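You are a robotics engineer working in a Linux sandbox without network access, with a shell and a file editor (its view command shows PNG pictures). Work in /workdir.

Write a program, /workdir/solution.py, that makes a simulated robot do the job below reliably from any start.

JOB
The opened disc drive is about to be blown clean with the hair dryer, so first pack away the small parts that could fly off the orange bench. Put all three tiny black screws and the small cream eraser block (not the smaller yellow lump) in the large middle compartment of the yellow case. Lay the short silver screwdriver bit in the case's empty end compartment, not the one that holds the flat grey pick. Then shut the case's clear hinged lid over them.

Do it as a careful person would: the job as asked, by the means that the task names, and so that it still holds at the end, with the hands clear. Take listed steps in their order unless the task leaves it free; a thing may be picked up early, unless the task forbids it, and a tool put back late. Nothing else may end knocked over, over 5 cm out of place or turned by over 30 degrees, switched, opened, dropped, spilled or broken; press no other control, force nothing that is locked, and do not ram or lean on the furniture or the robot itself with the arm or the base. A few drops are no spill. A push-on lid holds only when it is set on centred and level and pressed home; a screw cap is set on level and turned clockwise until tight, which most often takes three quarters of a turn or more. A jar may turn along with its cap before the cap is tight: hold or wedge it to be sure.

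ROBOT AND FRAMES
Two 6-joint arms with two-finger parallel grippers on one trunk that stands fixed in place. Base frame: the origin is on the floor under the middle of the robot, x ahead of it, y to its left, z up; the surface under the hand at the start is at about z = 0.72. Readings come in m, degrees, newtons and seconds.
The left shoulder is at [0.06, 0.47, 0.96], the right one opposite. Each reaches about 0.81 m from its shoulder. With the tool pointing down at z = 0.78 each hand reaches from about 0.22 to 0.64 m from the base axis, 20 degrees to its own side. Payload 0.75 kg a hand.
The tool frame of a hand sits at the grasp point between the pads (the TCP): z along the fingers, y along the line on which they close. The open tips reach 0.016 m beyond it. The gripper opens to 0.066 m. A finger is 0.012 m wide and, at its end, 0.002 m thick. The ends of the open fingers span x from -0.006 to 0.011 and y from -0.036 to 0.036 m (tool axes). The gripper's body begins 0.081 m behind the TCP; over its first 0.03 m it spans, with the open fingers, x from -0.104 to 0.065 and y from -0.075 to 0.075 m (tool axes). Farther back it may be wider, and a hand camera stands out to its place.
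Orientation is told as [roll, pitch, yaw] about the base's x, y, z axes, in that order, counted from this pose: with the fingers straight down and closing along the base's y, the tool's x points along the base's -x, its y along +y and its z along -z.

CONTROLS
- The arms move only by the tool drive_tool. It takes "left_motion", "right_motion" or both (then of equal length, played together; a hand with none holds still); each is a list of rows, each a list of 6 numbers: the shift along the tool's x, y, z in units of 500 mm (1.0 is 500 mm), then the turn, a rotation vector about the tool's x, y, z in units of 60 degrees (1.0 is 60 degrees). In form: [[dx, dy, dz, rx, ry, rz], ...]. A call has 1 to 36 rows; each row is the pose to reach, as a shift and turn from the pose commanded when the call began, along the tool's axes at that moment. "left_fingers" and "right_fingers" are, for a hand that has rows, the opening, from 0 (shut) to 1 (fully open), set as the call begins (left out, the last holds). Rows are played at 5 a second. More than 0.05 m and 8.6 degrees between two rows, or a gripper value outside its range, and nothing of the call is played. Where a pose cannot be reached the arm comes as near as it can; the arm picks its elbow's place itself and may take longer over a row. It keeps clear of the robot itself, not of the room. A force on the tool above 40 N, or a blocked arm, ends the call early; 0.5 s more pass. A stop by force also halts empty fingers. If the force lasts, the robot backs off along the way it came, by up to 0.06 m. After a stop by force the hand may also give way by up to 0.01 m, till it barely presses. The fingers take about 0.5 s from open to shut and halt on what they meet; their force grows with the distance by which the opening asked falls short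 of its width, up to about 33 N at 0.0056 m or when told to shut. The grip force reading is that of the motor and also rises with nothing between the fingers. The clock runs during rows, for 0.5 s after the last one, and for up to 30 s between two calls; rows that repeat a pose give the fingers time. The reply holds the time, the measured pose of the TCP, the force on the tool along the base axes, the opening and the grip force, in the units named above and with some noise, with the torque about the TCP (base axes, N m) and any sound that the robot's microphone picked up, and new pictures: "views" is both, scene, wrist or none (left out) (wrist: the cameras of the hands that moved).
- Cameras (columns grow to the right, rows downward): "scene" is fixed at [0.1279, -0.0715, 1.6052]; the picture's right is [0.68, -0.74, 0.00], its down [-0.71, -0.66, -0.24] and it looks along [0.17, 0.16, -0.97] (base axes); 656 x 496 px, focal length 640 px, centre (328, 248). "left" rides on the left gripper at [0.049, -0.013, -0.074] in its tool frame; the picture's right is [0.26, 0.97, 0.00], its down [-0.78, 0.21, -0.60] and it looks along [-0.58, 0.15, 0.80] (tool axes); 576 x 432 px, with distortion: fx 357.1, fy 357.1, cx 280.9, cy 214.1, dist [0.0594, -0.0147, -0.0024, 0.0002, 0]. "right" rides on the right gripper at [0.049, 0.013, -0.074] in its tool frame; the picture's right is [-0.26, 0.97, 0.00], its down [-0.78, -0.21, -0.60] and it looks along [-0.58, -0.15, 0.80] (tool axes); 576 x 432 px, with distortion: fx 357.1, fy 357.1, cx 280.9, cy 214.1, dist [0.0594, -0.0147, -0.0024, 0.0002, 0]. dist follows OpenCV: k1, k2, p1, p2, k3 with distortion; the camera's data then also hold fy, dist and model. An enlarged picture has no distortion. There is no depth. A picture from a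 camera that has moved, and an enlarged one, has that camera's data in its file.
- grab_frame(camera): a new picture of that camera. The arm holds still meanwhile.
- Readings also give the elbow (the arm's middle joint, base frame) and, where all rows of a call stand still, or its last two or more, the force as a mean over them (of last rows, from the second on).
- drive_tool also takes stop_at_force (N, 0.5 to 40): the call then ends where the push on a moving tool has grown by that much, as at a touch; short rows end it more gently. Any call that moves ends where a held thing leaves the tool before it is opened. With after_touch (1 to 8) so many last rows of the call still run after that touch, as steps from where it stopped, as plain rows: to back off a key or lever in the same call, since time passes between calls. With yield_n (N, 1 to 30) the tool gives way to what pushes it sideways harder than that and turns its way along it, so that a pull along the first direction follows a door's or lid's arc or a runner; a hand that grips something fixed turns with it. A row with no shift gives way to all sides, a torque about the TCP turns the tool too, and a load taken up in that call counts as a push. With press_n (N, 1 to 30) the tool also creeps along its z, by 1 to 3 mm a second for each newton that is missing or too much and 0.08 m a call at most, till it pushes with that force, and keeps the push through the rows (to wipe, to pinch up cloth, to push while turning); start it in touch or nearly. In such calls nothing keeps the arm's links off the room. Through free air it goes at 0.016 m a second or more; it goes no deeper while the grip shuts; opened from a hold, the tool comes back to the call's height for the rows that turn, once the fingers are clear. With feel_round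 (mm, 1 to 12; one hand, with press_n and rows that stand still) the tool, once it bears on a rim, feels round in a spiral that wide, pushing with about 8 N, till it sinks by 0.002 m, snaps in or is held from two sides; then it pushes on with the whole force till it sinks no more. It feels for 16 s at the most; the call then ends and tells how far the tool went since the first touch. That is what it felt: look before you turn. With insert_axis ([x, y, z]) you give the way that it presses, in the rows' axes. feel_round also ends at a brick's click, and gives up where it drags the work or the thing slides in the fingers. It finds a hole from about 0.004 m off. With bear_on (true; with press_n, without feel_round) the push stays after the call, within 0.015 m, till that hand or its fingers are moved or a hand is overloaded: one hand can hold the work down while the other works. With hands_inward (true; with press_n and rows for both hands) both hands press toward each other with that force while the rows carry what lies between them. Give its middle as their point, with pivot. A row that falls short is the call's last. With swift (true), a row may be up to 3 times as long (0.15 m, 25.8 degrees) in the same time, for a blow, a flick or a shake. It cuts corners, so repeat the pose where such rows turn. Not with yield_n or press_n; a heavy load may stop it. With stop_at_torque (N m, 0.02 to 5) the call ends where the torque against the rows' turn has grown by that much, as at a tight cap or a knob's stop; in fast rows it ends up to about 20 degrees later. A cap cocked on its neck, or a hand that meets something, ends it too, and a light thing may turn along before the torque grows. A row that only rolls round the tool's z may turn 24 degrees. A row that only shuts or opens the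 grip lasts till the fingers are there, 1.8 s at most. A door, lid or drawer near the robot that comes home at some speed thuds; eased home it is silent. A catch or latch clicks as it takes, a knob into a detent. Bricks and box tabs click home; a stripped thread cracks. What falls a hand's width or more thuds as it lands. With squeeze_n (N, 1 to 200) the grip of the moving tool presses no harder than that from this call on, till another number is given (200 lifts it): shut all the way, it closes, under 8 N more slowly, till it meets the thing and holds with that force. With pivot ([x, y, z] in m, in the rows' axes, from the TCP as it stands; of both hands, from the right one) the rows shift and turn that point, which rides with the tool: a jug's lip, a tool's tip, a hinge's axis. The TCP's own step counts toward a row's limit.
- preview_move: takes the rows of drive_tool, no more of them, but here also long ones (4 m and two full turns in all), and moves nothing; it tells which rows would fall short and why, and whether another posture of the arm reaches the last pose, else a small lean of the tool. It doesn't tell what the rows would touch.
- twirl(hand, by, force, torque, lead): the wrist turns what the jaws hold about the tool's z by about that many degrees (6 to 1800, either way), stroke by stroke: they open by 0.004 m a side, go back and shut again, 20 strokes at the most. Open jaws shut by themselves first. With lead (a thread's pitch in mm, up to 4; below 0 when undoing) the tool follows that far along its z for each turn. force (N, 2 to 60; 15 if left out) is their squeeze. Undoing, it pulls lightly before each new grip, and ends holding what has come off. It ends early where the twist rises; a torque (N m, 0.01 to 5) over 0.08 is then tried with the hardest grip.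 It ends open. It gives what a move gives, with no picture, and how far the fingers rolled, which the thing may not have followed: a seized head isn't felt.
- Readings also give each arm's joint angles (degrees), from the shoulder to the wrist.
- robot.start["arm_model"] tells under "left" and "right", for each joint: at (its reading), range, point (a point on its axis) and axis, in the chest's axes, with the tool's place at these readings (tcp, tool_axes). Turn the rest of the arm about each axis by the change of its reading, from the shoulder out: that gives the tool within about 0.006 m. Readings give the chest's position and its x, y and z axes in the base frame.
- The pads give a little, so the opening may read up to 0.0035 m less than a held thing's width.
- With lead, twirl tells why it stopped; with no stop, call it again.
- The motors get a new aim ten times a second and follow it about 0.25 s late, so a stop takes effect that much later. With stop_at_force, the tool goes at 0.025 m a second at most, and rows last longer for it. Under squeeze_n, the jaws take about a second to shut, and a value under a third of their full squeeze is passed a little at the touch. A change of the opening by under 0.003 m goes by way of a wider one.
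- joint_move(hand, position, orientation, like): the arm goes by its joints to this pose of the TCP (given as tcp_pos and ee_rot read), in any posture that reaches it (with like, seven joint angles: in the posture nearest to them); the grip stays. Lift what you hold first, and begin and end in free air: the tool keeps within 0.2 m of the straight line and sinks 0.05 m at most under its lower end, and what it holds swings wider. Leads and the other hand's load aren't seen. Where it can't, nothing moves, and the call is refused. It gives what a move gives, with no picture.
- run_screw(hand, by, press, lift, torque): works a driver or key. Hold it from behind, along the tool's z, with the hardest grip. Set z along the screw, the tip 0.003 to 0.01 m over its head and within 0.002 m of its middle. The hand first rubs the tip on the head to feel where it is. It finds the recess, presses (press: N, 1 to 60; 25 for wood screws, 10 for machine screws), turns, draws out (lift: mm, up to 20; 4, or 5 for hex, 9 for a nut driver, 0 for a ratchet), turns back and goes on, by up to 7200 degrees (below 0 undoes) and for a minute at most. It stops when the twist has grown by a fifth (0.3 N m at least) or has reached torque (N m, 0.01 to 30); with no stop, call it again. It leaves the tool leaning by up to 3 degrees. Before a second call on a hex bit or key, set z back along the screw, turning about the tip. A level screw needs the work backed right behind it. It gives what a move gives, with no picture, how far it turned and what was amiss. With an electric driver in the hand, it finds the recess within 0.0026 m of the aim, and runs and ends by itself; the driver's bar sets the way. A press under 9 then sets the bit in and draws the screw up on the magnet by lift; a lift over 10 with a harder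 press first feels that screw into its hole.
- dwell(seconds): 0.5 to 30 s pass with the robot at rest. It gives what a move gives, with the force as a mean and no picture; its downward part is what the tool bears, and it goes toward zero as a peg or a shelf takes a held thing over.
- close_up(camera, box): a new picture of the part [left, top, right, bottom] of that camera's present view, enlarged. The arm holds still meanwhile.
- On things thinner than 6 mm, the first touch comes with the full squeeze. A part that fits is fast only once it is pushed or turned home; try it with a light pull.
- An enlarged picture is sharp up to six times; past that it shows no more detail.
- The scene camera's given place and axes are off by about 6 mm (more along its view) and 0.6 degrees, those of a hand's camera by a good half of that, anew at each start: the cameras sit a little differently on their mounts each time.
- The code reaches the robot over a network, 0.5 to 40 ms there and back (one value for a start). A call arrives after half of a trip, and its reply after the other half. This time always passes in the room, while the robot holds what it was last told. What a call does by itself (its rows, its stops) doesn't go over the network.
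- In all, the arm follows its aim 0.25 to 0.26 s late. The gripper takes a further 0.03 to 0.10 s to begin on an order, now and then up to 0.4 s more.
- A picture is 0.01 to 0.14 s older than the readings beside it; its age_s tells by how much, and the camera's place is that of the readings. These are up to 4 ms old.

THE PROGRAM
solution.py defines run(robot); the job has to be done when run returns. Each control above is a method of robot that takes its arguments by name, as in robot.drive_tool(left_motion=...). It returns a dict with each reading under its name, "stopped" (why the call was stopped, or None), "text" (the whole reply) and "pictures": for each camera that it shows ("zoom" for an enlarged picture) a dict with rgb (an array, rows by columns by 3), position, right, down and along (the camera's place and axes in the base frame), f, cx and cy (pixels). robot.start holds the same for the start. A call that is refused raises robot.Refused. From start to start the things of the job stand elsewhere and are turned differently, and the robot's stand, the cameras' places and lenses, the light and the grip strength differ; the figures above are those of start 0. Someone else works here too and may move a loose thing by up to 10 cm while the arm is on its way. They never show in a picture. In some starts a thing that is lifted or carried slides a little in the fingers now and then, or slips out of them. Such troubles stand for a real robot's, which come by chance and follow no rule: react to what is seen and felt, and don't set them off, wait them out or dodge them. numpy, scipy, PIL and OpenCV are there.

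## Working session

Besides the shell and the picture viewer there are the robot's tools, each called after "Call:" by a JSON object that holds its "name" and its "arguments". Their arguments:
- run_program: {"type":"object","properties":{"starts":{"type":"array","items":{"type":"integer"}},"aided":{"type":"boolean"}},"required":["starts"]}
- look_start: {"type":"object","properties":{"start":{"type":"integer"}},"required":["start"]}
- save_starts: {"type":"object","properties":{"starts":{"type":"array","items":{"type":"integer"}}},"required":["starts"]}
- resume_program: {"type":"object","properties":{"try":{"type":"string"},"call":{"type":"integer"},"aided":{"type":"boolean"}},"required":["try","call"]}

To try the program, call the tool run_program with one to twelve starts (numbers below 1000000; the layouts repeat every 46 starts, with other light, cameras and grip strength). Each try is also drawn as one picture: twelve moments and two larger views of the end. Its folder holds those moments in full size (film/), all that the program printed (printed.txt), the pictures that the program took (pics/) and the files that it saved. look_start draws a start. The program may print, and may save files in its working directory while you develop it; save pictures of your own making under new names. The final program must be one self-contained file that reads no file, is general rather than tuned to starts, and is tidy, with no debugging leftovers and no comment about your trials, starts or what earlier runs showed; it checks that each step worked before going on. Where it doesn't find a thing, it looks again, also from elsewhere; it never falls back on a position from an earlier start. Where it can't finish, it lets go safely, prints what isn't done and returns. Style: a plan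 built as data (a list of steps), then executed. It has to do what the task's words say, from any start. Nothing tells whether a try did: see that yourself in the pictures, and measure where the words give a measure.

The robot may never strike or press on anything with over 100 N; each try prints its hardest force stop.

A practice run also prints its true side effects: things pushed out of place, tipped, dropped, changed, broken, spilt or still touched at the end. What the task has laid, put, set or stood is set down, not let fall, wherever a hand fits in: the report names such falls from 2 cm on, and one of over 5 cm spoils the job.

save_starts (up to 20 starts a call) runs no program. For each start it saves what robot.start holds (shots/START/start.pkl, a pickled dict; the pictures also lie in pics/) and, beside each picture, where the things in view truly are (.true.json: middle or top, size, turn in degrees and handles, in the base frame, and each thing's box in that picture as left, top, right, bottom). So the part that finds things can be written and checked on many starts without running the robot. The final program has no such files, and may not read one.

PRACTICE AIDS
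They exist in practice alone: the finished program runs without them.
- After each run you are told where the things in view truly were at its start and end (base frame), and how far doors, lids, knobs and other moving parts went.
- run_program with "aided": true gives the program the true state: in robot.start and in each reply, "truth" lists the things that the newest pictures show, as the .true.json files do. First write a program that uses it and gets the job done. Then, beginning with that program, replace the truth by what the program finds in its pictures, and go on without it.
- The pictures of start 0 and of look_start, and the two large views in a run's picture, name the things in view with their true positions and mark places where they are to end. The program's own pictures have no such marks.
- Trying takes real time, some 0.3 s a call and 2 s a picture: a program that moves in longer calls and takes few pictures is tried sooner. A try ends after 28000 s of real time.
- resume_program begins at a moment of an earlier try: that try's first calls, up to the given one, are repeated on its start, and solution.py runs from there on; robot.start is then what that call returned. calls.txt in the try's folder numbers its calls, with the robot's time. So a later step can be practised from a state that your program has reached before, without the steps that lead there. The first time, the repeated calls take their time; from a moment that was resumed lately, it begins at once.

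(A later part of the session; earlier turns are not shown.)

```bash
cd /workdir && cat parts/10_base.py parts/20_case.py parts/30_parts.py
```

```text
"""Pack the screws, the eraser and the bit into the yellow case and shut its lid.

The scene camera maps the bench. Each arm calibrates its joints and its camera
on the rim of the case, and every grasp and release is then aimed with the hand
camera. The steps of the job are listed in PLAN at the end of the file.
"""
import itertools
from collections import Counter
from contextlib import suppress
from dataclasses import dataclass, replace
from typing import Callable

import cv2
import numpy as np
from scipy import ndimage
from scipy.optimize import least_squares
from scipy.spatial.transform import Rotation

MM = 0.001
DEG = np.pi / 180
BENCH_Z = 0.72
UP = np.array([0.0, 0.0, 1.0])


class Trouble(Exception):
    """A step did not work."""


# ---------------------------------------------------------------- geometry

def pose(position=(0, 0, 0), rotation=np.eye(3)):
    position = np.asarray(position, float)
    frames = np.zeros(np.broadcast_shapes(position.shape[:-1], rotation.shape[:-2]) + (4, 4))
    frames[..., :3, :3], frames[..., :3, 3], frames[..., 3, 3] = rotation, position, 1
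    return frames


def turn(axis, angle):
    """Rotation matrices about the x (0), y (1) or z (2) axis."""
    a, b = (axis + 1) % 3, (axis + 2) % 3
    matrix = np.zeros(np.shape(angle) + (3, 3))
    matrix[..., axis, axis] = 1
    matrix[..., a, a] = matrix[..., b, b] = np.cos(angle)
    matrix[..., b, a], matrix[..., a, b] = np.sin(angle), -np.sin(angle)
    return matrix


def nudge(six):
    """The pose made of a shift and a rotation vector."""
    return pose(six[:3], cv2.Rodrigues(np.asarray(six[3:], float))[0])


def invert(frame):
    return np.linalg.inv(frame)


def carry(frame, points):
    """Points given in a frame, in the frame's parent."""
    return np.asarray(points) @ frame[:3, :3].T + frame[:3, 3]


def shifted(frame, shift):
    return pose(frame[..., :3, 3] + shift, frame[..., :3, :3])


def on_bench(xy, yaw=0.0):
    return pose([xy[0], xy[1], BENCH_Z], turn(2, yaw))


def yaw_of(frame):
    return np.arctan2(frame[1, 0], frame[0, 0])


def norm(vectors):
    return np.linalg.norm(vectors, axis=-1)


def unit(vectors):
    return vectors / norm(vectors)[..., None]


def wrap(angle, period=2 * np.pi):
    return (angle + period / 2) % period - period / 2


def square_round(centre, half):
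    return centre + np.array(list(itertools.product((-half, half), (-half, half), (0,))))


def plane_grid(half_x, half_y, step, z):
    """Points of a level plane; columns run along x and rows along y."""
    x, y = np.meshgrid(*(np.arange(-round(h / step), round(h / step) + 1) * step for h in (half_x, half_y)))
    return np.stack([x, y, np.full_like(x, z)], axis=-1)


# ---------------------------------------------------------------- the hand's shape (tool frame)

FULL_GAP = 66 * MM
TIP = np.array([3, 0, 16]) * MM
# Sections of a finger in mm: z, least x, greatest x, inner and outer face beyond half the gap.
FINGER_SECTIONS = np.array([[16, -2.5, 8.5, 0, 1.5], [-20, -16, 18, 3, 19], [-35, -22, 24, 5, 25],
                            [-48, -27, 32, 6, 28], [-78, -18, 24, 7, 28]]) * MM
# Corners of the rail, the hand camera, the camera bracket and the wrist.
HAND_BLOCKS = np.array([[[-20, -75, -105], [24, 75, -79]], [[24, -26, -97], [65, 26, -73]],
                        [[-112, -25, -140], [-35, 25, -98]], [[-36, -36, -220], [36, 36, -105]]]) * MM


def finger_points(gap, side):
    heights = TIP[2] - np.array([0, 3, 6, 9, 12, 15, 18, 23, 29, 36, 43, 51, 58, 64, 72, 80, 88]) * MM
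    low, high, inner, outer = (np.interp(-heights, -FINGER_SECTIONS[:, 0], FINGER_SECTIONS[:, k])
                               for k in range(1, 5))
    lines = [*itertools.product((low, high), (inner, outer)), ((low + high) / 2, outer)]
    return np.vstack([np.c_[x, side * (gap / 2 + y), heights] for x, y in lines])


def block_points(corners, spacing):
    """Points along the edges of a box."""
    axes = [np.linspace(a, b, 2 + int((b - a) / spacing)) for a, b in zip(*corners)]
    points = np.array(list(itertools.product(*axes)))
    return points[((points == corners[0]) | (points == corners[1])).sum(axis=1) >= 2]


def block_distance(points, corners):
    beyond = np.abs(points - corners.mean(axis=0)) - (corners[1] - corners[0]) / 2
    return norm(np.maximum(beyond, 0)) + np.minimum(beyond.max(axis=-1), 0)


BODY_POINTS = np.vstack([block_points(block, 16 * MM) for block in HAND_BLOCKS])


def hand_points(gap):
    return np.vstack([finger_points(gap, 1), finger_points(gap, -1), BODY_POINTS])


def tip_of(frames):
    return frames[..., :3, :3] @ TIP + frames[..., :3, 3]


def pose_for_tip(tip, rotation):
    return pose(tip - rotation @ TIP, rotation)


# ---------------------------------------------------------------- pictures

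def camera_of(picture):
    axes = np.array([picture["right"], picture["down"], picture["along"]]).T
    return pose(picture["position"], Rotation.from_matrix(axes).as_matrix())


class View:
    """A picture without distortion and the place of its camera."""

    def __init__(self, picture, camera):
        self.rgb = np.asarray(picture["rgb"], np.float32)
        self.focal, self.centre = picture["f"], np.array([picture["cx"], picture["cy"]])
        self.camera = camera
        self.clear = np.ones(self.rgb.shape[:2], np.uint8)

    def project(self, points):
        local = carry(invert(self.camera), points)
        return local[..., :2] / np.maximum(local[..., 2:], MM) * self.focal + self.centre

    def rays(self, pixels):
        """Directions of pixels in the camera's own frame."""
        flat = (np.asarray(pixels, float) - self.centre) / self.focal
        return np.concatenate([flat, np.ones_like(flat[..., :1])], axis=-1)

    def ground(self, pixels, z):
        return hit_level(self.camera, self.rays(pixels), z)

    def pixel_size(self, point):
        return carry(invert(self.camera), point)[2] / self.focal

    def sample(self, points):
        """Colours at a grid of points, and which of the points are in clear view."""
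        pixels = np.clip(self.project(points), -99, 9999).astype(np.float32)
        return (cv2.remap(self.rgb, pixels, None, cv2.INTER_LINEAR, borderMode=cv2.BORDER_REPLICATE),
                cv2.remap(self.clear, pixels, None, cv2.INTER_NEAREST) > 0)

    def hide_fingers(self, tool, gap):
        for side in (1, -1):
            sections = finger_points(gap, side).reshape(5, -1, 3)
            for k in range(sections.shape[1] - 1):
                pixels = self.project(carry(tool, sections[:, k:k + 2].reshape(-1, 3)))
                cv2.fillConvexPoly(self.clear, cv2.convexHull(pixels.astype(np.int32)), 0)


def hit_level(camera, rays, z):
    """Where rays of a camera meet the level plane at height z."""
    directions = rays @ camera[:3, :3].T
    return camera[:3, 3] + directions * (z - camera[2, 3]) / np.minimum(directions[..., 2:], -1e-3)


def zoom_box(view, points, least=0):
    """The part of a whole view that holds the points, in the view's own proportions."""
    size = np.array(view.rgb.shape[1::-1])
    pixels = np.clip(view.project(points), 0, size)
    low, high = pixels.min(axis=0), pixels.max(axis=0)
    span = size * np.clip(((high - low) / size).max(), max(least, 1 / 6), 1)
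    corner = np.clip((low + high - span) / 2, 0, size - span)
    return [int(v) for v in np.r_[corner, corner + span]]


def channels(rgb, blur):
    return cv2.split(cv2.GaussianBlur(rgb, (0, 0), blur))


def is_yellow(red, green, blue):
    return (green - blue > 0.52 * (red - blue)) & (red - blue > 0.5 * red) & (red > 60) & (green < 1.1 * red)


# ---------------------------------------------------------------- the case
# Its frame lies on the bench under its middle: x runs from the empty end to the
# end with the pick, and y from the hinge to the front.

RIM = 18 * MM
FLOOR = 3 * MM
DIVIDERS = np.array([-35.5, 23.5]) * MM
HINGE = np.array([0, -41, 17]) * MM
LID_BLOCK = np.array([[-57, 0, -2], [57, 80, 3]]) * MM
LID_EDGES = np.array([[x, y, 1] for x in (-56, 56) for y in range(10, 76, 2)]
                     + [[x, 77, 1] for x in range(-56, 57, 2)]) * MM
CASE_CORNERS = np.array(list(itertools.product((-67, 67), (-43, 39), (0, 18)))) * MM
# Edges of the rim in mm: the axis across the edge, its place on that axis, the
# side on which the bright rim lies, and its extent.
RIM_EDGES = [(0, -66.7, 1, -34, 35), (0, -57.1, -1, -32, 30), (0, 57.1, 1, -32, 30), (0, 66.7, -1, -34, 35),
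             (1, 39.0, -1, -62, 62), (1, 32.9, 1, -54, 54), (1, -34.9, -1, -54, 54),
             (1, -38.5, 1, -63, -52), (1, -38.5, 1, 50, 62)]


def rim_pieces():
    """Short pieces of the rim's edges: middles, directions toward the bright side, half extents."""
    pieces = []
    for axis, place, side, start, end in RIM_EDGES:
        across, along = np.eye(3)[axis], np.eye(3)[1 - axis]
        cuts = np.linspace(start, end, round((end - start) / 10) + 1)
        pieces += [((across * place + along * (a + b) / 2) * MM + UP * RIM, across * side, along * (b - a) / 2 * MM)
                   for a, b in zip(cuts, cuts[1:])]
    return [np.array(column) for column in zip(*pieces)]


RIM_MIDDLES, RIM_NORMALS, RIM_SPANS = rim_pieces()


def brightness(rgb):
    return np.log(rgb[..., 1] + 12)


def search_rim(view, case, reach, turns, scales):
    """Coarse search round a guess: rays of the rim's pieces where its pattern matches best."""
    half = reach + 90 * MM
    rgb, clear = view.sample(carry(case, plane_grid(half, half, MM, RIM)))
    level = cv2.GaussianBlur(brightness(rgb), (0, 0), 1.2)
    usable = ndimage.binary_erosion(clear, iterations=3)
    slope_y, slope_x = (slope * usable for slope in np.gradient(level))
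    middle, span = round(half / MM), round(reach / MM)
    best_score, best = -np.inf, None
    for angle in turns:
        rotation = turn(2, angle)
        slopes = [np.tanh(8 * (slope_x * rotation[0, k] + slope_y * rotation[1, k])) for k in (0, 1)]
        for scale in scales:
            middles = (RIM_MIDDLES * [scale, scale, 1]) @ rotation.T
            score = np.zeros((2 * span + 1, 2 * span + 1))
            for (column, row), normal in zip(np.rint(middles[:, :2] / MM).astype(int) + middle, RIM_NORMALS):
                axis = int(normal[1] != 0)
                score += normal[axis] * slopes[axis][row - span:row + span + 1, column - span:column + span + 1]
            if score.max() > best_score:
                row, column = np.unravel_index(score.argmax(), score.shape)
                best_score, best = score.max(), middles + np.array([column - span, row - span, 0]) * MM
    return np.arange(len(best)), view.rays(view.project(carry(case, best)))


def trace_rim(view, case, gate):
    """Fine search: the rim's pieces that show within the gate of their expected places, and their rays."""
    offsets = np.arange(-gate - 1.5 * MM, gate + 1.5 * MM, 0.1 * MM)
    points = (RIM_MIDDLES[:, None, None] + RIM_SPANS[:, None, None] * np.linspace(-1, 1, 9)[:, None, None]
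              + RIM_NORMALS[:, None, None] * offsets[:, None])
    rgb, clear = view.sample(carry(case, points.reshape(-1, len(offsets), 3)))
    slopes = ndimage.gaussian_filter1d(brightness(rgb), 3, axis=1, order=1).reshape(points.shape[:3]) * 10
    slopes = np.median(slopes, axis=1)
    peaks = (slopes == ndimage.maximum_filter1d(slopes, 7, axis=1)) & (np.abs(offsets) <= gate)
    scores = np.minimum(slopes, 0.3) * peaks * np.exp(-0.7 * (offsets / gate) ** 2)
    pieces = np.flatnonzero((scores.max(axis=1) > 0.06) & clear.reshape(len(points), -1).all(axis=1))
    found = RIM_MIDDLES + RIM_NORMALS * offsets[scores.argmax(axis=1), None]
    return pieces, view.rays(view.project(carry(case, found[pieces])))


def rim_misses(camera, case, pieces, rays):
    """By how many mm the rays pass their pieces of the rim."""
    hits = hit_level(invert(case) @ camera, rays, RIM)
    return ((hits - RIM_MIDDLES[pieces]) * RIM_NORMALS[pieces]).sum(axis=1) / MM


def robust_fit(misses, start, spread, scale):
    """Parameters that make the misses small and stay within about their spread of zero."""
    def residuals(x):
        raw = misses(x * spread) / scale
        return np.r_[raw / (1 + raw ** 2 / 2) ** 0.4, x]
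    return least_squares(residuals, start / spread, method="lm", max_nfev=30 * len(start)).x * spread


def fit_case(view, guess, spread, reach, turns, scales=(1.0,)):
    return refine_case(view, guess, spread, search_rim(view, guess, reach, turns, scales))


def refine_case(view, guess, spread, seen):
    """The case's pose near a guess, and the pieces of the rim that bear it out."""
    change = np.zeros(6)
    for scale, gate in ((1.0, 2.5 * MM), (0.6, 1.5 * MM), (0.35, MM), (0.3, MM)):
        change = robust_fit(lambda x: rim_misses(view.camera, guess @ nudge(x), *seen), change, spread, scale)
        seen = trace_rim(view, guess @ nudge(change), gate)
    case = guess @ nudge(change)
    return case, seen[0][np.abs(rim_misses(view.camera, case, *seen)) < 0.6]


def spot_case(view):
    """Rough pose of the case from its colour and size; it may be half a turn off."""
    grid = plane_grid(0.3, 0.45, 2 * MM, BENCH_Z + RIM) + [0.45, 0, 0]
    rgb, clear = view.sample(grid)
    mask = (is_yellow(*channels(rgb, 0.6)) & clear).astype(np.uint8)
    mask = cv2.morphologyEx(mask, cv2.MORPH_CLOSE, np.ones((5, 5), np.uint8))
    found = []
    for outline in cv2.findContours(mask, cv2.RETR_EXTERNAL, cv2.CHAIN_APPROX_NONE)[0]:
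        centre, length, width, yaw = bounding_rectangle(grid[outline[:, 0, 1], outline[:, 0, 0]])
        misfit = abs(length - 134 * MM) + abs(width - 82 * MM)
        if misfit < 35 * MM:
            found.append((misfit, on_bench(centre, yaw)))
    return min(found, key=lambda entry: entry[0])[1] if found else None


def bounding_rectangle(points):
    """Middle, length, width and direction of the smallest rectangle round points seen from above."""
    centre, sides, angle = cv2.minAreaRect((points[:, :2] / MM).astype(np.float32))
    return np.array(centre) * MM, max(sides) * MM, min(sides) * MM, (angle + 90 * (sides[0] < sides[1])) * DEG


def lid_frame(case, angle):
    return case @ pose(HINGE, turn(0, angle))


def lid_corners(case, *angles):
    return np.vstack([carry(lid_frame(case, angle), block_points(LID_BLOCK, 1)) for angle in angles])


def measure_lid(view, case):
    """The angle at which the pale edges of the clear lid show best."""
    cells = MM / view.pixel_size(case[:3, 3])
    blue = np.log(cv2.GaussianBlur(view.rgb[..., 2], (0, 0), 0.4 * cells) + 25)
    lines = ndimage.maximum_filter(ndimage.white_tophat(blue, round(5 * cells)), round(2 * cells))
    angles = np.arange(181) * DEG
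    pixels = np.array([view.project(carry(lid_frame(case, angle), LID_EDGES)) for angle in angles])
    strength = ndimage.map_coordinates(lines, [pixels[..., 1], pixels[..., 0]], order=1)
    return angles[np.tanh(strength / 0.3).mean(axis=1).argmax()]


# ---------------------------------------------------------------- the small parts

PART_HEIGHT = 7 * MM
EMPTY_END, MIDDLE = 0, 1
# The head and the shank of a screw: radius, start and end.
SCREW_SECTIONS = np.array([[2.25, 0, 1.2], [1.15, 1.2, 6.4]]) * MM


@dataclass(frozen=True)
class Kind:
    """A kind of part, with its compartment and a spot for each piece (x and y in mm, turn in degrees)."""
    name: str
    length: float
    width: float
    squeeze: float
    compartment: int
    spots: tuple


SCREW = Kind("screw", 4.5 * MM, 4.5 * MM, 14, MIDDLE, ((10, 19, 0), (0, 19, 0), (10, -18, 0)))
ERASER = Kind("eraser", 26 * MM, 12 * MM, 14, MIDDLE, ((-12, -19, 0),))
BIT = Kind("bit", 40 * MM, 7 * MM, 18, EMPTY_END, ((-45.7, -1, 90),))


@dataclass(eq=False)
class Part:
    kind: Kind
    centre: np.ndarray
    yaw: float
    in_case: bool
    doubt: float
    upright: bool
    packed: bool = False

    def matches(self, other):
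        return self.kind is other.kind and norm(self.centre - other.centre) < self.kind.length / 2 + 4 * MM


def without_doubles(parts):
    return [part for k, part in enumerate(parts) if not any(part.matches(other) for other in parts[:k])]


class Patch:
    """The orange bench or the case's yellow floor, drawn from above out of one or more views."""

    def __init__(self, views, frame, half_x, half_y, step, in_case=False):
        self.step, self.in_case = step, in_case
        self.grid = carry(frame, plane_grid(half_x, half_y, step, PART_HEIGHT / 2 + FLOOR * in_case))
        rgb, self.clear = views[0].sample(self.grid)
        for view in views[1:]:
            more, clear = view.sample(self.grid)
            rgb[clear] = more[clear]
            self.clear |= clear
        self.red, green, blue = channels(rgb, 0.35 * MM / step)
        weak = blue if in_case else green
        self.tint = (self.red - weak) / (self.red + weak + 50)
        # The bare bench looks paler where it gleams.
        self.bare = (self.tint > np.interp(self.red, (170, 230), (0.18, 0.1))) & (blue < 1.12 * green + 3)
        self.yellow = is_yellow(self.red, green, blue)
        # A very slanting view draws the outlines of the parts out.
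        sight = views[0].camera[:3, 3] - frame[:3, 3]
        self.smear = PART_HEIGHT * max(norm(sight[:2]) / sight[2] - 0.8, 0)

    def morph(self, image, operation, size):
        cells = round(size / self.step) | 1
        return cv2.morphologyEx(image.astype(np.float32), operation, np.ones((cells, cells), np.uint8))

    def surface_tint(self, size):
        return 0.6 if self.in_case else self.morph(self.tint, cv2.MORPH_CLOSE, size)

    def bare_share(self, cells, distance):
        """How much of a ring round a blob is bare bench."""
        reach = round(distance / self.step)
        window = tuple(slice(max(index.min() - reach, 0), index.max() + reach + 1) for index in cells)
        hull = cv2.convexHull(np.c_[cells[1] - window[1].start, cells[0] - window[0].start].astype(np.int32))
        away = ndimage.distance_transform_edt(cv2.fillConvexPoly(np.ones_like(self.red[window], np.uint8), hull, 0))
        ring = (np.rint(away) == reach) & self.clear[window]
        return self.bare[window][ring].sum() / max(ring.sum(), 1)

    def blobs(self, mask):
        """Cells and bounding rectangles of the small blobs of a mask that are wholly in view and lie apart."""
        labels, _ = ndimage.label(mask | ~self.clear, np.ones((3, 3)))
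        for cells in ndimage.value_indices(labels, ignore_value=0).values():
            if (5 * MM ** 2 < len(cells[0]) * self.step ** 2 < 700 * MM ** 2 and self.clear[cells].all()
                    and (self.in_case or self.bare_share(cells, 3 * MM) > 0.75)):
                xy, length, width, yaw = bounding_rectangle(self.grid[cells])
                yield cells, xy, length + self.step, width + self.step, yaw

    def part(self, kind, cells, xy, yaw, doubt):
        clutter = 1 if self.in_case else 1 - self.bare_share(cells, 12 * MM)
        return Part(kind, np.r_[xy, self.grid[0, 0, 2]], yaw, self.in_case, doubt + clutter, kind is SCREW)

    def screws(self):
        shade = self.red / np.maximum(self.morph(self.red, cv2.MORPH_CLOSE, 10 * MM), 1)
        dark, darkest = (0.52, 0.3) if self.in_case else (0.72, 0.38)
        tinted = 0.63 if self.in_case else np.maximum(1.25 - shade, 0.63)
        black = (shade < dark) & (self.tint < tinted * self.surface_tint(10 * MM))
        for cells, xy, length, width, yaw in self.blobs(black):
            if length < 14 * MM and 1.8 * MM < width < 8 * MM and shade[cells].min() < darkest:
                yield self.part(SCREW, cells, xy, yaw, shade[cells].min())

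    def pale_parts(self):
        surface = self.surface_tint(25 * MM)
        broad = self.morph(~self.bare, cv2.MORPH_OPEN, 24 * MM) > 0
        for share in (0.5, 0.3, 0.15) if self.in_case else (0.5,):
            for cells, xy, length, width, yaw in self.blobs((self.tint < np.maximum(share * surface, 0.08)) & ~broad):
                fill = np.sum(~self.yellow[cells] | self.in_case) * self.step ** 2 / (length * width)
                if 22 * MM < length < 35 * MM + self.smear and 10 * MM < width < 22 * MM + self.smear and fill > 0.7:
                    yield self.part(ERASER, cells, xy, yaw, abs(length / ERASER.length - 1))
                if 25 * MM < length < 47 * MM + self.smear and 2.5 * MM < width < 10 * MM + self.smear and fill > 0.35:
                    yield self.part(BIT, cells, xy, yaw, abs(length / BIT.length - 1))

    def parts(self):
        return without_doubles([*self.screws(), *self.pale_parts()])


def parts_beside(patch, view, case, lid_angle):
    """The parts on the bench; an edge of the clear lid looks like the bit and is left out."""
    edges = view.ground(view.project(carry(lid_frame(case, lid_angle), LID_EDGES)), patch.grid[0, 0, 2])
    return [part for part in patch.parts()
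            if part.doubt < 0.75 and block_distance(carry(invert(case), part.centre), CASE_CORNERS[[0, -1]]) > 0
            and not (part.kind is BIT and np.sum(norm(edges - part.centre) < 6 * MM))]


def parts_inside(view, case):
    """The parts that lie in their compartments, and screws that lie in another one."""
    parts = Patch([view], case, 57 * MM, 34 * MM, 0.25 * MM, in_case=True).parts()
    for part in parts:
        part.packed = np.searchsorted(DIVIDERS, carry(invert(case), part.centre)[0]) == part.kind.compartment
    return [part for part in parts if part.packed or part.kind is SCREW]


def screw_shape(upright, yaw):
    """Points round the head and round the shank of a screw that stands on its head or lies on its side."""
    ring = turn(2, np.arange(0, 360, 30) * DEG)[:, 0]
    shape = np.array([np.vstack([ring * radius + UP * z for z in ends]) for radius, *ends in SCREW_SECTIONS])
    if not upright:
        shape = (shape - UP * 1.5 * MM) @ (turn(2, yaw) @ turn(1, 100 * DEG)).T
    return shape - UP * (shape[..., 2].min() + PART_HEIGHT / 2)


def fit_screw(view, screw):
    """The screw in the posture and at the place in which its outline suits a close view best, and how well."""
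    patch = Patch([view], on_bench(screw.centre), 13 * MM, 13 * MM, 0.125 * MM, screw.in_case)
    black = np.clip(1.6 - 2 * patch.tint / np.percentile(patch.tint, 70), 0, 1) * patch.clear
    half, fits = round(9 * MM / patch.step), []
    for upright, yaw in [(True, screw.yaw)] + [(False, yaw) for yaw in np.arange(0, 360, 10) * DEG]:
        outline = np.zeros((2 * half + 1, 2 * half + 1), np.float32)
        for points in view.ground(view.project(screw.centre + screw_shape(upright, yaw)), screw.centre[2]):
            cells = np.rint((points - screw.centre)[:, :2] / patch.step + half).astype(np.int32)
            cv2.fillConvexPoly(outline, cv2.convexHull(cells), 1)
        scores = cv2.matchTemplate(black.astype(np.float32), outline, cv2.TM_CCOEFF_NORMED)
        _, score, _, (column, row) = cv2.minMaxLoc(scores)
        fits.append((replace(screw, centre=patch.grid[row + half, column + half], yaw=yaw, upright=upright), score))
    return max(fits, key=lambda fit: fit[1] + 0.02 * fit[0].upright)
```

```bash
cd /workdir && cat parts/40_room.py parts/50_arm.py
```

```text
# ---------------------------------------------------------------- what the hand must keep clear of

# Walls, dividers and ribs of the case.
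CASE_BLOCKS = np.array([[[-66.7, -38.5, 0], [-57.1, 39, 18]], [[57.1, -38.5, 0], [66.7, 39, 18]],
                        [[-66.7, 32.9, 0], [66.7, 39, 18]], [[-66.7, -44, 0], [66.7, -34.9, 18]],
                        [[-36.5, -35, 0], [-34.5, 33, 15]], [[22.5, -35, 0], [24.5, 33, 15]],
                        [[-17, -7, 0], [-8, 28, 6]], [[0, -6, 0], [15.5, 8, 6]]]) * MM
# The plate that carries the robot's arms.
TRUNK_BLOCK = np.array([[-0.3, -0.7, 0.0], [0.18, 0.7, 0.835]])


class Room:
    """The case, its lid and a map of all else on the bench: narrow things count as low, broad ones as tall."""

    def __init__(self, case, lid_angle, patch, view):
        self.case, self.lid_angle = case, lid_angle
        self.origin, self.step = patch.grid[0, 0, :2], patch.step
        self.low = patch.morph((patch.tint < 0.12) & patch.clear, cv2.MORPH_OPEN, 1.5 * MM).astype(np.uint8)
        for outline in (carry(case, CASE_CORNERS), carry(lid_frame(case, lid_angle), block_points(LID_BLOCK, 1))):
            self.erase(view.ground(view.project(outline), BENCH_Z))
        self.tall = patch.morph(self.low, cv2.MORPH_OPEN, 22 * MM).astype(np.uint8)
        self.measure()

    def cells(self, points):
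        return np.rint((points[..., :2] - self.origin) / self.step).astype(np.int32)

    def erase(self, points):
        hull = cv2.convexHull(self.cells(points))
        cv2.fillConvexPoly(self.low, hull, 0)
        cv2.polylines(self.low, [hull], True, 0, round(7 * MM / self.step))

    def measure(self):
        self.layers = [(height, (cv2.distanceTransform(1 - mask, cv2.DIST_L2, 3)
                                 - cv2.distanceTransform(mask, cv2.DIST_L2, 3)) * self.step)
                       for height, mask in ((9 * MM, self.low), (55 * MM, self.tall))]

    def is_built_up(self, point):
        column, row = self.cells(point)
        return self.tall[row, column] > 0

    def take_out(self, part):
        corners = np.array(list(itertools.product((-0.5, 0.5), (-0.5, 0.5), (0,))))
        self.erase(carry(on_bench(part.centre, part.yaw), corners * [part.kind.length, part.kind.width, 0]))
        self.measure()

    def clearance(self, frames, gap):
        """The free space round the hand in each of its poses; that round its body counts for less."""
        shape = hand_points(gap)
        points = shape @ np.swapaxes(frames[..., :3, :3], -1, -2) + frames[..., None, :3, 3]
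        free = np.where(shape[:, 2] < -10 * MM, points[..., 2] - BENCH_Z - 3 * MM, 1.0)
        near = points[..., 2] < TRUNK_BLOCK[1, 2] + 30 * MM
        points = points[near]
        spaces = [free[near], block_distance(points, TRUNK_BLOCK) - 12 * MM]
        in_case = carry(invert(self.case), points)
        spaces += [block_distance(in_case, block) for block in CASE_BLOCKS]
        in_lid = carry(invert(lid_frame(self.case, self.lid_angle)), points)
        spaces.append(block_distance(in_lid, LID_BLOCK) - 2 * MM)
        column, row = np.clip(self.cells(points), 0, np.array(self.low.shape[::-1]) - 1).T
        spaces += [np.maximum(distance[row, column], points[:, 2] - BENCH_Z - height) + MM
                   for height, distance in self.layers]
        free[near] = np.min(spaces, axis=0)
        return (free * np.where(shape[:, 2] < -70 * MM, 0.6, 1)).min(axis=-1)


# ---------------------------------------------------------------- the arms

UPPER_ARM = np.array([0.06, 0.0, 0.3])
FOREARM = 0.3
HAND_LENGTH = 0.2
MOVING_JOINTS = [0, 1, 3, 4, 5, 6]
DOWN = np.diag([-1.0, 1.0, -1.0])
FRICTION = np.array([0.13, 1.05, 0.25, 0.06, 0.05, 0.05]) * DEG
# Likely errors of the six joint readings, of the camera's mount and of the shoulder's place.
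ERROR_SPREAD = np.r_[np.array([1.5, 0.5, 0.5, 3.5, 3.5, 3.5]) * DEG, np.array([3, 3, 6]) * MM, [0.35 * DEG] * 3,
                     np.array([12, 12, 0.3]) * MM]


def forward(joints):
    """Poses of the tool about the shoulder."""
    waist, shoulder, elbow, roll, bend, spin = np.moveaxis(joints, -1, 0)
    upper = turn(2, waist) @ turn(1, shoulder)
    fore = upper @ turn(1, elbow)
    hand = fore @ turn(2, roll) @ turn(1, bend) @ turn(2, spin)
    return pose(upper @ UPPER_ARM + fore[..., 2] * FOREARM + hand[..., 2] * HAND_LENGTH, hand)


def inverse(frames):
    """Joint angles for poses about the shoulder; NaN where they lie too far off."""
    wrist = frames[..., :3, 3] - frames[..., :3, 2] * HAND_LENGTH
    length, slant = norm(UPPER_ARM), np.arctan2(UPPER_ARM[0], UPPER_ARM[2])
    cosine = (norm(wrist) ** 2 - length ** 2 - FOREARM ** 2) / (2 * length * FOREARM)
    fold = np.arccos(np.where(np.abs(cosine) <= 1, cosine, np.nan))
    waist = np.arctan2(wrist[..., 1], wrist[..., 0])
    shoulder = (np.arctan2(norm(wrist[..., :2]), wrist[..., 2]) - slant
                - np.arctan2(FOREARM * np.sin(fold), length + FOREARM * np.cos(fold)))
    hand = turn(1, -shoulder - fold - slant) @ turn(2, -waist) @ frames[..., :3, :3]
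    return np.stack([waist, shoulder, fold + slant, np.arctan2(hand[..., 1, 2], hand[..., 0, 2]),
                     np.arccos(np.clip(hand[..., 2, 2], -1, 1)), np.arctan2(hand[..., 2, 1], -hand[..., 2, 0])], -1)


def row_between(start, frames):
    """Rows of drive_tool that lead from one pose to others."""
    change = invert(start) @ frames
    return np.c_[change[:, :3, 3] / 0.5, Rotation.from_matrix(change[:, :3, :3]).as_rotvec() / (60 * DEG)]


def lag(joints, ways):
    """How far the joints trail their aims when they turn these ways; the shoulder's lag grows with the reach."""
    frame, lags = forward(joints), ways * FRICTION
    reach = norm(frame[:2, 3] - frame[:2, 2] * HAND_LENGTH)
    lags[1] += (1.3 * lags[1] - 3.2 * DEG) * (reach - 0.43)
    return lags


class Link:
    """The robot, its latest readings and the number of clicks that it has heard."""

    def __init__(self, robot):
        self.robot, self.readings, self.clicks = robot, robot.start, 0

    def call(self, control, **arguments):
        try:
            reply = getattr(self.robot, control)(**arguments)
        except self.robot.Refused as refusal:
            raise Trouble(f"{control} was refused: {refusal}") from refusal
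        if "left_tcp_pos" in reply:
            self.readings = reply
        self.clicks += "click" in str(reply.get("heard"))
        return reply

    def picture(self, camera, box=None):
        if box is None:
            return self.call("grab_frame", camera=camera)["pictures"][camera]
        return self.call("close_up", camera=camera, box=box)["pictures"]["zoom"]


class Arm:
    """One arm, with the errors of its readings and the lag of its joints taken out."""

    def __init__(self, link, side):
        self.link, self.side = link, side
        start = link.robot.start
        model = start["arm_model"][side]
        self.shoulder = np.array(model["point"][1]) + start["chest position"]
        self.limits = np.array(model["range"])[MOVING_JOINTS].T * DEG + [[4 * DEG], [-3 * DEG]]
        self.limits[0, [2, 4]] = 28 * DEG, 15 * DEG
        self.lens = start["pictures"][side]
        self.mount = invert(self.read_pose()) @ camera_of(self.lens)
        self.errors = np.zeros(len(ERROR_SPREAD))
        self.aim, self.gap = self.joints(), self.read("finger_gap")
        self.lead, self.ways = np.zeros(6), np.zeros(6)

    def read(self, name):
        return self.link.readings[f"{self.side}_{name}"]

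    def read_pose(self):
        rotation = Rotation.from_euler("xyz", self.read("ee_rot"), degrees=True).as_matrix()
        return pose(self.read("tcp_pos"), rotation @ DOWN)

    def joints(self):
        return inverse(shifted(self.read_pose(), -self.shoulder))

    def tool_at(self, joints, errors=None):
        errors = self.errors if errors is None else errors
        return shifted(forward(joints + errors[:6]), self.shoulder + errors[12:])

    def camera_at(self, joints, errors):
        return self.tool_at(joints, errors) @ self.mount @ nudge(errors[6:12])

    def tool(self):
        return self.tool_at(self.joints())

    def tip(self):
        return tip_of(self.tool())

    def joints_for(self, frames):
        return wrap(inverse(shifted(frames, -self.shoulder - self.errors[12:])) - self.errors[:6])

    def slack(self, frames):
        """How far each pose keeps the joints from their limits; below zero where it is out of reach."""
        joints = self.joints_for(frames)
        return np.nan_to_num(np.minimum(joints - self.limits[0], self.limits[1] - joints).min(axis=-1), nan=-1.0)

    def look(self, points):
        """A close picture of the points, and the joint angles at which it was taken."""
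        whole = View(self.lens, self.camera_at(self.joints(), self.errors))
        picture = self.link.picture(self.side, zoom_box(whole, points))
        joints = inverse(shifted(camera_of(picture) @ invert(self.mount), -self.shoulder))
        view = View(picture, self.camera_at(joints, self.errors))
        view.hide_fingers(self.tool_at(joints), self.read("finger_gap"))
        return view, joints

    def path(self, stations, pace):
        """Poses that take the fingertips in straight lines through the stations, one pace apart."""
        frames, previous = [], self.tool()
        for station in stations:
            first, last = self.joints_for(previous), self.joints_for(station)
            ends = tip_of(previous), tip_of(station)
            count = int(max(norm(ends[1] - ends[0]) / pace, np.abs(last - first).max() / (6 * DEG))) + 2
            rotations = self.tool_at(np.linspace(first, last, count))[:, :3, :3]
            frames.append(pose_for_tip(np.linspace(*ends, count), rotations)[1:])
            previous = station
        return np.concatenate(frames)

    def drive(self, aims, gap=None, **options):
        """Send joint aims as rows, cutting steps that are too long for one row."""
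        aims = np.vstack([self.aim, aims])
        steps = row_between(forward(aims[:-1]), forward(aims[1:]))
        cuts = np.maximum(norm(steps[:, :3]) / 0.09, norm(steps[:, 3:]) / 0.135).astype(int) + 2
        aims = np.vstack([np.linspace(a, b, count)[1:] for a, b, count in zip(aims, aims[1:], cuts)])
        if gap is not None:
            self.gap = gap
            options[f"{self.side}_fingers"] = float(np.clip(gap / FULL_GAP, 0, 1))
        for chunk in np.array_split(aims, -(-len(aims) // 36)):
            options[f"{self.side}_motion"] = row_between(forward(self.aim), forward(chunk)).tolist()
            reply = self.link.call("drive_tool", **options)
            self.aim = chunk[-1]
            if reply["stopped"] or "out of reach" in reply["text"]:
                self.aim, self.lead, self.ways = self.joints(), np.zeros(6), np.zeros(6)
                raise Trouble(f"the {self.side} arm stopped: {reply['stopped'] or 'out of reach'}")

    def follow(self, path, gap=None, learning=0.4):
        """Move through joint positions, with each aim ahead by the lag that its joint will have."""
        previous, aims = self.joints(), []
        for joints in path:
            ways = np.where(np.abs(joints - previous) > FRICTION / 5, np.sign(joints - previous), self.ways)
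            if ways[1] != self.ways[1]:
                aims.append(previous + self.lead + lag(previous, ways))
            aims.append(joints + self.lead + lag(joints, ways))
            self.ways, previous = ways, np.where((joints - previous) * ways > 0, joints, previous)
        self.drive(aims + aims[-1:] * min(len(aims), 3), gap)
        self.lead += learning * np.clip(path[-1] - self.joints(), -1.5 * DEG, 1.5 * DEG)

    def move(self, stations, pace=35 * MM, tolerance=6 * MM, gap=None):
        """Move through free air and correct what is missing at the end; the tolerance may differ by axis."""
        path = self.path(stations, pace)
        if self.slack(path).min() < -3.5 * DEG:
            raise Trouble(f"the {self.side} arm cannot reach there")
        self.follow(self.joints_for(path), gap)
        for leeway in np.array([0, 0, 0, 0.2, 0.5, 1, 2, 4]) * MM:
            if norm((tip_of(path[-1]) - self.tip()) / (tolerance + leeway)) < 1:
                return
            self.follow(self.joints_for(path[-1:]))
        raise Trouble(f"the {self.side} arm does not get to its place")

    def glide(self, stations, pace):
        """Move slowly where the hand may touch something, without making up for what holds it back."""
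        path = self.path(stations, pace)
        if self.slack(path).min() < -3.5 * DEG:
            raise Trouble(f"the {self.side} arm cannot reach there")
        self.follow(self.joints_for(path), learning=0)

    def feel_down(self, frame, depth, firmness=3.5 * MM):
        """Go down from a pose in small steps until the fingertips stay behind by that much."""
        for sink in np.arange(0, depth + MM, 3 * MM):
            self.glide([shifted(frame, -UP * sink)], 20 * MM)
            if self.tip()[2] > tip_of(frame)[2] - sink + firmness:
                break

    def set_fingers(self, gap, rows, pressing=False, **options):
        """Open or shut the fingers; unless the hand is to keep pressing, the joints rest within their friction."""
        aim = self.aim
        if not pressing:
            self.ways = np.zeros(6)
            aim = self.joints() + self.lead + lag(self.joints(), self.ways)
        self.drive([aim] * rows, gap, **options)

    def let_go(self):
        """Open by the least step that the fingers take directly, without swinging wider first."""
        self.set_fingers(self.read("finger_gap") + 5 * MM, 4)

    def holds_something(self):
        return self.gap == 0 and self.read("finger_gap") > 0.5 * MM


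@dataclass(eq=False)
class Shot:
    """A view of the case from a hand, the joint angles for it, and the pieces of the rim with their rays."""
    view: View
    joints: np.ndarray
    seen: tuple

    def misses(self, arm, case, errors):
        return rim_misses(arm.camera_at(self.joints, errors), case, *self.seen)


def fit_errors(arm, case, shots, scale):
    arm.errors = robust_fit(lambda errors: np.concatenate([shot.misses(arm, case, errors) for shot in shots]),
                            arm.errors, ERROR_SPREAD, scale)


def refine_errors(arm, case, shots):
    """Trace the rim anew and fit again; returns how many shots bear the result out."""
    for gate, scale in ((2.5 * MM, 1.0), (1.5 * MM, 0.7)):
        for shot in shots:
            shot.view.camera = arm.camera_at(shot.joints, arm.errors)
            shot.seen = trace_rim(shot.view, case, gate)
        fit_errors(arm, case, shots, scale)
    return sum(np.sum(np.abs(shot.misses(arm, case, arm.errors)) < 1) > 25 for shot in shots)
```

```bash
cd /workdir && cat parts/60_grips.py
```

```text
# ---------------------------------------------------------------- choosing poses and routes

TRAVEL_HEIGHT = 135 * MM
CARRY_HEIGHT = 32 * MM
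HOVER = 30 * MM
GRASP_ROOM = 11 * MM
RELEASE_ROOM = 3.5 * MM
# A standing screw is taken by its shank, this far over the bench: pinched at the rim of its flat head, it shoots off.
SHANK_HOLD = 2.8 * MM


@dataclass(eq=False)
class Grip:
    """A way to hold a part: the angle from its length to the fingers' width, and the hand's lean.

    The surface is how much higher than expected the fingers have felt the bench.
    """
    arm: Arm
    part: Part
    across: float
    pitch: float
    roll: float
    surface: float = 0.0

    @property
    def width(self):
        crosswise = self.part.kind is ERASER and abs(np.cos(np.ravel(self.across)[0])) < 0.7
        return self.part.kind.length if crosswise else self.part.kind.width

    @property
    def rotation(self):
        return hand_rotation(self.part.yaw + self.across, self.pitch, self.roll)

    @property
    def height(self):
        """How far over the part's underside the fingers take it."""
        least = resting_height(self.rotation, self.width + GRASP_ROOM)
        return np.maximum(least + 0.4 * MM, SHANK_HOLD) if self.part.upright else least

    def touching(self):
        """The pose in which the open fingers stand on the bench on both sides of the part."""
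        return pose_round(self.part.centre, self.rotation, resting_height(self.rotation, self.width + GRASP_ROOM))

    def holding(self):
        return pose_round(self.part.centre, self.rotation, self.height + self.surface)


def hand_rotation(yaw, pitch, roll):
    return turn(2, yaw) @ turn(0, roll) @ turn(1, pitch) @ DOWN


def leanings(yaws):
    """Yaw, pitch and roll of all hand orientations to try, and how awkward each is."""
    yaw, pitch, roll = (values.ravel() for values in
                        np.meshgrid(yaws, np.arange(-50, 41, 5) * DEG, np.arange(-20, 21, 5) * DEG))
    return yaw, pitch, roll, ((pitch - 3 * DEG) / (22 * DEG)) ** 2 + (roll / (9 * DEG)) ** 2


def backed_off(frames, distance):
    return shifted(frames, -frames[..., :3, 2] * np.asarray(distance)[..., None])


def raised(frames, height, along_tool=False):
    """The poses with the fingertips at least at that height over the bench."""
    rise = np.maximum(BENCH_Z + height - tip_of(frames)[..., 2], 0)
    return backed_off(frames, rise / -frames[..., 2, 2]) if along_tool else shifted(frames, UP * rise[..., None])


def bite_offset(rotation):
    """Where along the fingers' ends a part is taken: toward their lower corner."""
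    return -5 * MM * rotation[..., 2, 0]


def resting_height(rotation, gap):
    """How far that place lies over the lowest corner of the fingers."""
    return ((5.5 * MM - np.abs(bite_offset(rotation))) * np.abs(rotation[..., 2, 0])
            + (gap / 2 + MM) * np.abs(rotation[..., 2, 1]))


def pose_round(centre, rotation, height):
    """Poses with the fingers round a part, at a height over its underside."""
    bite = centre + np.multiply.outer(height - PART_HEIGHT / 2, UP)
    return pose_for_tip(bite - rotation[..., 0] * bite_offset(rotation)[..., None], rotation)


def pose_costs(arm, room, stations, gap, costs, wanted):
    """Costs of pose sequences with tight reach and tight room added; infinite where they fail or come too dear."""
    slack = arm.slack(stations).min(axis=0)
    elbow, spin = arm.joints_for(stations[0])[:, [2, 5]].T
    costs = costs + (45 * DEG / (elbow - 10 * DEG)) ** 2 + (spin / (160 * DEG)) ** 4
    costs = np.where(slack > 0, costs + 2 * np.maximum(1 - slack / (7 * DEG), 0) ** 2, np.inf)
    total = np.full(len(costs), np.inf)
    for batch in np.array_split(np.argsort(costs), len(costs) // 60 + 1):
        if not costs[batch[0]] < total.min() + 1:
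            break
        free = room.clearance(stations[:, batch], gap).min(axis=0)
        total[batch] = np.where(free > 0, costs[batch] + 4 * np.maximum(1 - free / wanted, 0) ** 2, np.inf)
    return total


def plan_releases(grip, room, spot):
    """Poses that lay a held part on a spot of the case's floor, best first, and their costs."""
    kind = grip.part.kind
    target = room.case @ pose([spot[0] * MM, spot[1] * MM, FLOOR + PART_HEIGHT / 2], turn(2, spot[2] * DEG))
    turns = np.arange(0, 360, 15 if kind is SCREW else 180) * DEG
    yaw, pitch, roll, costs = leanings(yaw_of(target) + grip.across + turns)
    tilt = np.hypot(pitch - grip.pitch, roll - grip.roll)
    costs = costs + (tilt / ((40 if kind is SCREW else 15) * DEG)) ** 2
    drops = np.arange(2, 14, 1.5)[:, None] * MM
    frames = pose_round(target[:3, 3], hand_rotation(yaw, pitch, roll), grip.height + drops).reshape(-1, 4, 4)
    costs = np.where(drops > np.sin(tilt) * kind.length / 2 + MM, costs + drops / (3 * MM), np.inf).ravel()
    stations = np.array([frames, raised(frames, CARRY_HEIGHT), raised(frames, TRAVEL_HEIGHT)])
    costs = pose_costs(grip.arm, room, stations, grip.width + RELEASE_ROOM, costs, 2 * MM)
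    order = np.argsort(costs)[:np.isfinite(costs).sum()]
    return frames[order], costs[order]


def plan_grip(arms, room, part, spot, tried):
    """The best grip with which one arm can both take the part and lay it on the spot."""
    options = []
    for arm, first in itertools.product(arms, (0, np.pi / 2) if part.kind is ERASER else (0,)):
        *angles, costs = leanings(first + np.arange(0, 360, 15 if part.kind is SCREW else 180) * DEG)
        grips = Grip(arm, part, *angles)
        frames = grips.touching()
        if part.kind is SCREW and not part.upright:
            costs = 2 * costs + 8 * np.sin(grips.across) ** 2
        for frame in tried:
            costs = costs + 3 * (frames[:, :3, 0] @ frame[:3, 0] > 0.7)
        stations = np.array([frames, backed_off(frames, HOVER / 2), raised(frames, TRAVEL_HEIGHT, True)])
        costs = pose_costs(arm, room, stations, grips.width + GRASP_ROOM, costs, 5 * MM)
        costs += first / 3 + 4 * norm(part.centre - arm.shoulder)
        for k in np.argsort(costs)[:1 if part.kind is SCREW else 8]:
            if np.isfinite(costs[k]):
                grip = Grip(arm, part, *(angle[k] for angle in angles))
                options += [(costs[k] + cost, grip) for cost in plan_releases(grip, room, spot)[1][:1]]
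    if not options:
        raise Trouble(f"no arm can take the {part.kind.name} where it lies")
    return min(options, key=lambda option: option[0])[1]


def behind_lid(case, angle, rotations, distance):
    """Poses of the shut hand at a distance from the back of the lid, with the fingertips near its free edge."""
    lid, contact = lid_frame(case, angle), np.array([0, 62 * MM, 2 * MM + distance])
    points = (hand_points(0) - TIP) @ np.swapaxes(lid[:3, :3].T @ rotations, -1, -2)
    over_lid = (points[..., 1] + contact[1] < LID_BLOCK[1, 1]) & (np.abs(points[..., 0]) < LID_BLOCK[1, 0])
    overlap = np.where(over_lid, -points[..., 2], 0).max(axis=-1)
    return pose_for_tip(carry(lid, contact) + overlap[:, None] * lid[:3, 2], rotations)


def plan_lid_push(arms, room):
    """The arm that swings the lid shut most easily, and its poses from behind the lid down to the rim."""
    yaw, pitch, roll, costs = leanings(yaw_of(room.case) + np.arange(0, 360, 15) * DEG)
    rotations = hand_rotation(yaw, pitch, roll)
    arcs = np.array([behind_lid(room.case, room.lid_angle, rotations, 16 * MM)]
                    + [behind_lid(room.case, angle, rotations, 0) for angle in np.linspace(room.lid_angle, 0, 12)])
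    approach, pressed = np.array([arcs[0], raised(arcs[0], TRAVEL_HEIGHT)]), shifted(arcs[-1:], -UP * 15 * MM)
    costs = np.array([pose_costs(arm, room, approach, 0, np.where(
        arm.slack(np.vstack([arcs, pressed])).min(axis=0) > DEG, costs, np.inf), 6 * MM) for arm in arms])
    if not np.isfinite(costs.min()):
        raise Trouble("no arm can get behind the lid")
    side, best = np.unravel_index(costs.argmin(), costs.shape)
    return arms[side], arcs[:, best]


def choose_route(arm, room, routes, gap):
    """The first of the routes with ample room, or else the roomiest one; None if all are blocked."""
    best_spare, best = -np.inf, None
    for route in routes:
        if arm.slack(np.array(route)).min() < -3 * DEG:
            continue
        frames = arm.path(route, 8 * MM)
        if arm.slack(frames).min() < -3 * DEG:
            continue
        tips = tip_of(frames)
        from_start = norm(tips - arm.tip())
        free = room.clearance(frames, gap)
        spare = (free - np.minimum(np.minimum(from_start, norm(tips - tips[-1])) / 4, 9 * MM)).min()
        if spare >= 0:
            return route
        if spare > best_spare and (free[from_start > 20 * MM] > -MM).all():
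            best_spare, best = spare, route
    return best


def high_routes(start, goal):
    """Ways for an empty hand over everything on the bench."""
    for out, back in itertools.product((False, True), repeat=2):
        yield [raised(start, TRAVEL_HEIGHT, out), raised(goal, TRAVEL_HEIGHT, back), goal]


def leaned_into_reach(arm, frame):
    """The pose, with the fingers pointing as far outward as the arm needs to get their tips there."""
    tip = tip_of(frame)
    axis = unit(np.cross(tip - arm.shoulder, UP))
    leans = Rotation.from_rotvec(np.arange(0, 31, 3)[:, None] * DEG * axis).as_matrix()
    frames = pose_for_tip(tip, leans @ frame[:3, :3])
    return frames[np.argmax(arm.slack(frames) > 2 * DEG)]


def low_routes(arm, case, goal):
    """Ways close over the bench and round the lid, so that a part that slips cannot fall far.

    Those that come in straight from the case's front go first, as they cross no other compartment.
    """
    detours = [[]]
    for x, front, back in itertools.product((-160, -110, 100), (55, 10), (-120, -180)):
        corners = [(0, back), (x, back), (x, front)]
        detours += [corners[k:] for k in range(3) if corners[k:] not in detours]
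    first, last = arm.joints(), arm.joints_for(goal)
    for entry in ([(carry(invert(case), tip_of(goal))[0] / MM, 55)], []):
        lines = [np.array([arm.tip(), *(carry(case, [x * MM, y * MM, CARRY_HEIGHT]) for x, y in detour + entry),
                           tip_of(goal)]) for detour in detours]
        for line in sorted(lines, key=lambda points: norm(np.diff(points, axis=0)).sum()):
            covered = np.cumsum(norm(np.diff(line[:-1], axis=0)))[:, None]
            turned = arm.tool_at(first + covered / covered[-1:] * (last - first))
            yield [leaned_into_reach(arm, frame) for frame in pose_for_tip(line[1:-1], turned[:, :3, :3])] + [goal]


def viewpoints(arm, target):
    """Poses from which the hand camera sees a point between the open fingers, and the ways toward the camera."""
    yaw, pitch, roll, _ = leanings(np.arange(0, 360, 15) * DEG)
    rotations = hand_rotation(yaw, pitch, roll)
    toward = -rotations @ arm.mount[:3, 2]
    to_tip = rotations @ (TIP - arm.mount[:3, 3])
    distance = (BENCH_Z + TRAVEL_HEIGHT - target[2] - to_tip[:, 2]) / np.maximum(toward[:, 2], 0.1)
    frames = pose_for_tip(target + toward * distance[:, None] + to_tip, rotations)
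    usable = ((toward[:, 2] > 0.68) & (arm.slack(frames) > 14 * DEG) & (np.hypot(pitch, roll) < 33 * DEG)
              & (tip_of(frames)[:, 0] > TRUNK_BLOCK[1, 0] + 60 * MM)
              & (np.abs(backed_off(frames, HAND_LENGTH)[:, 1, 3]) < 0.38))
    return frames[usable], toward[usable]


def spread_out(features, first, count):
    """Indices of rows that lie far from each other."""
    chosen = [first]
    while len(chosen) < count:
        chosen.append(int(np.min([norm(features - features[k]) for k in chosen], axis=0).argmax()))
    return chosen
```

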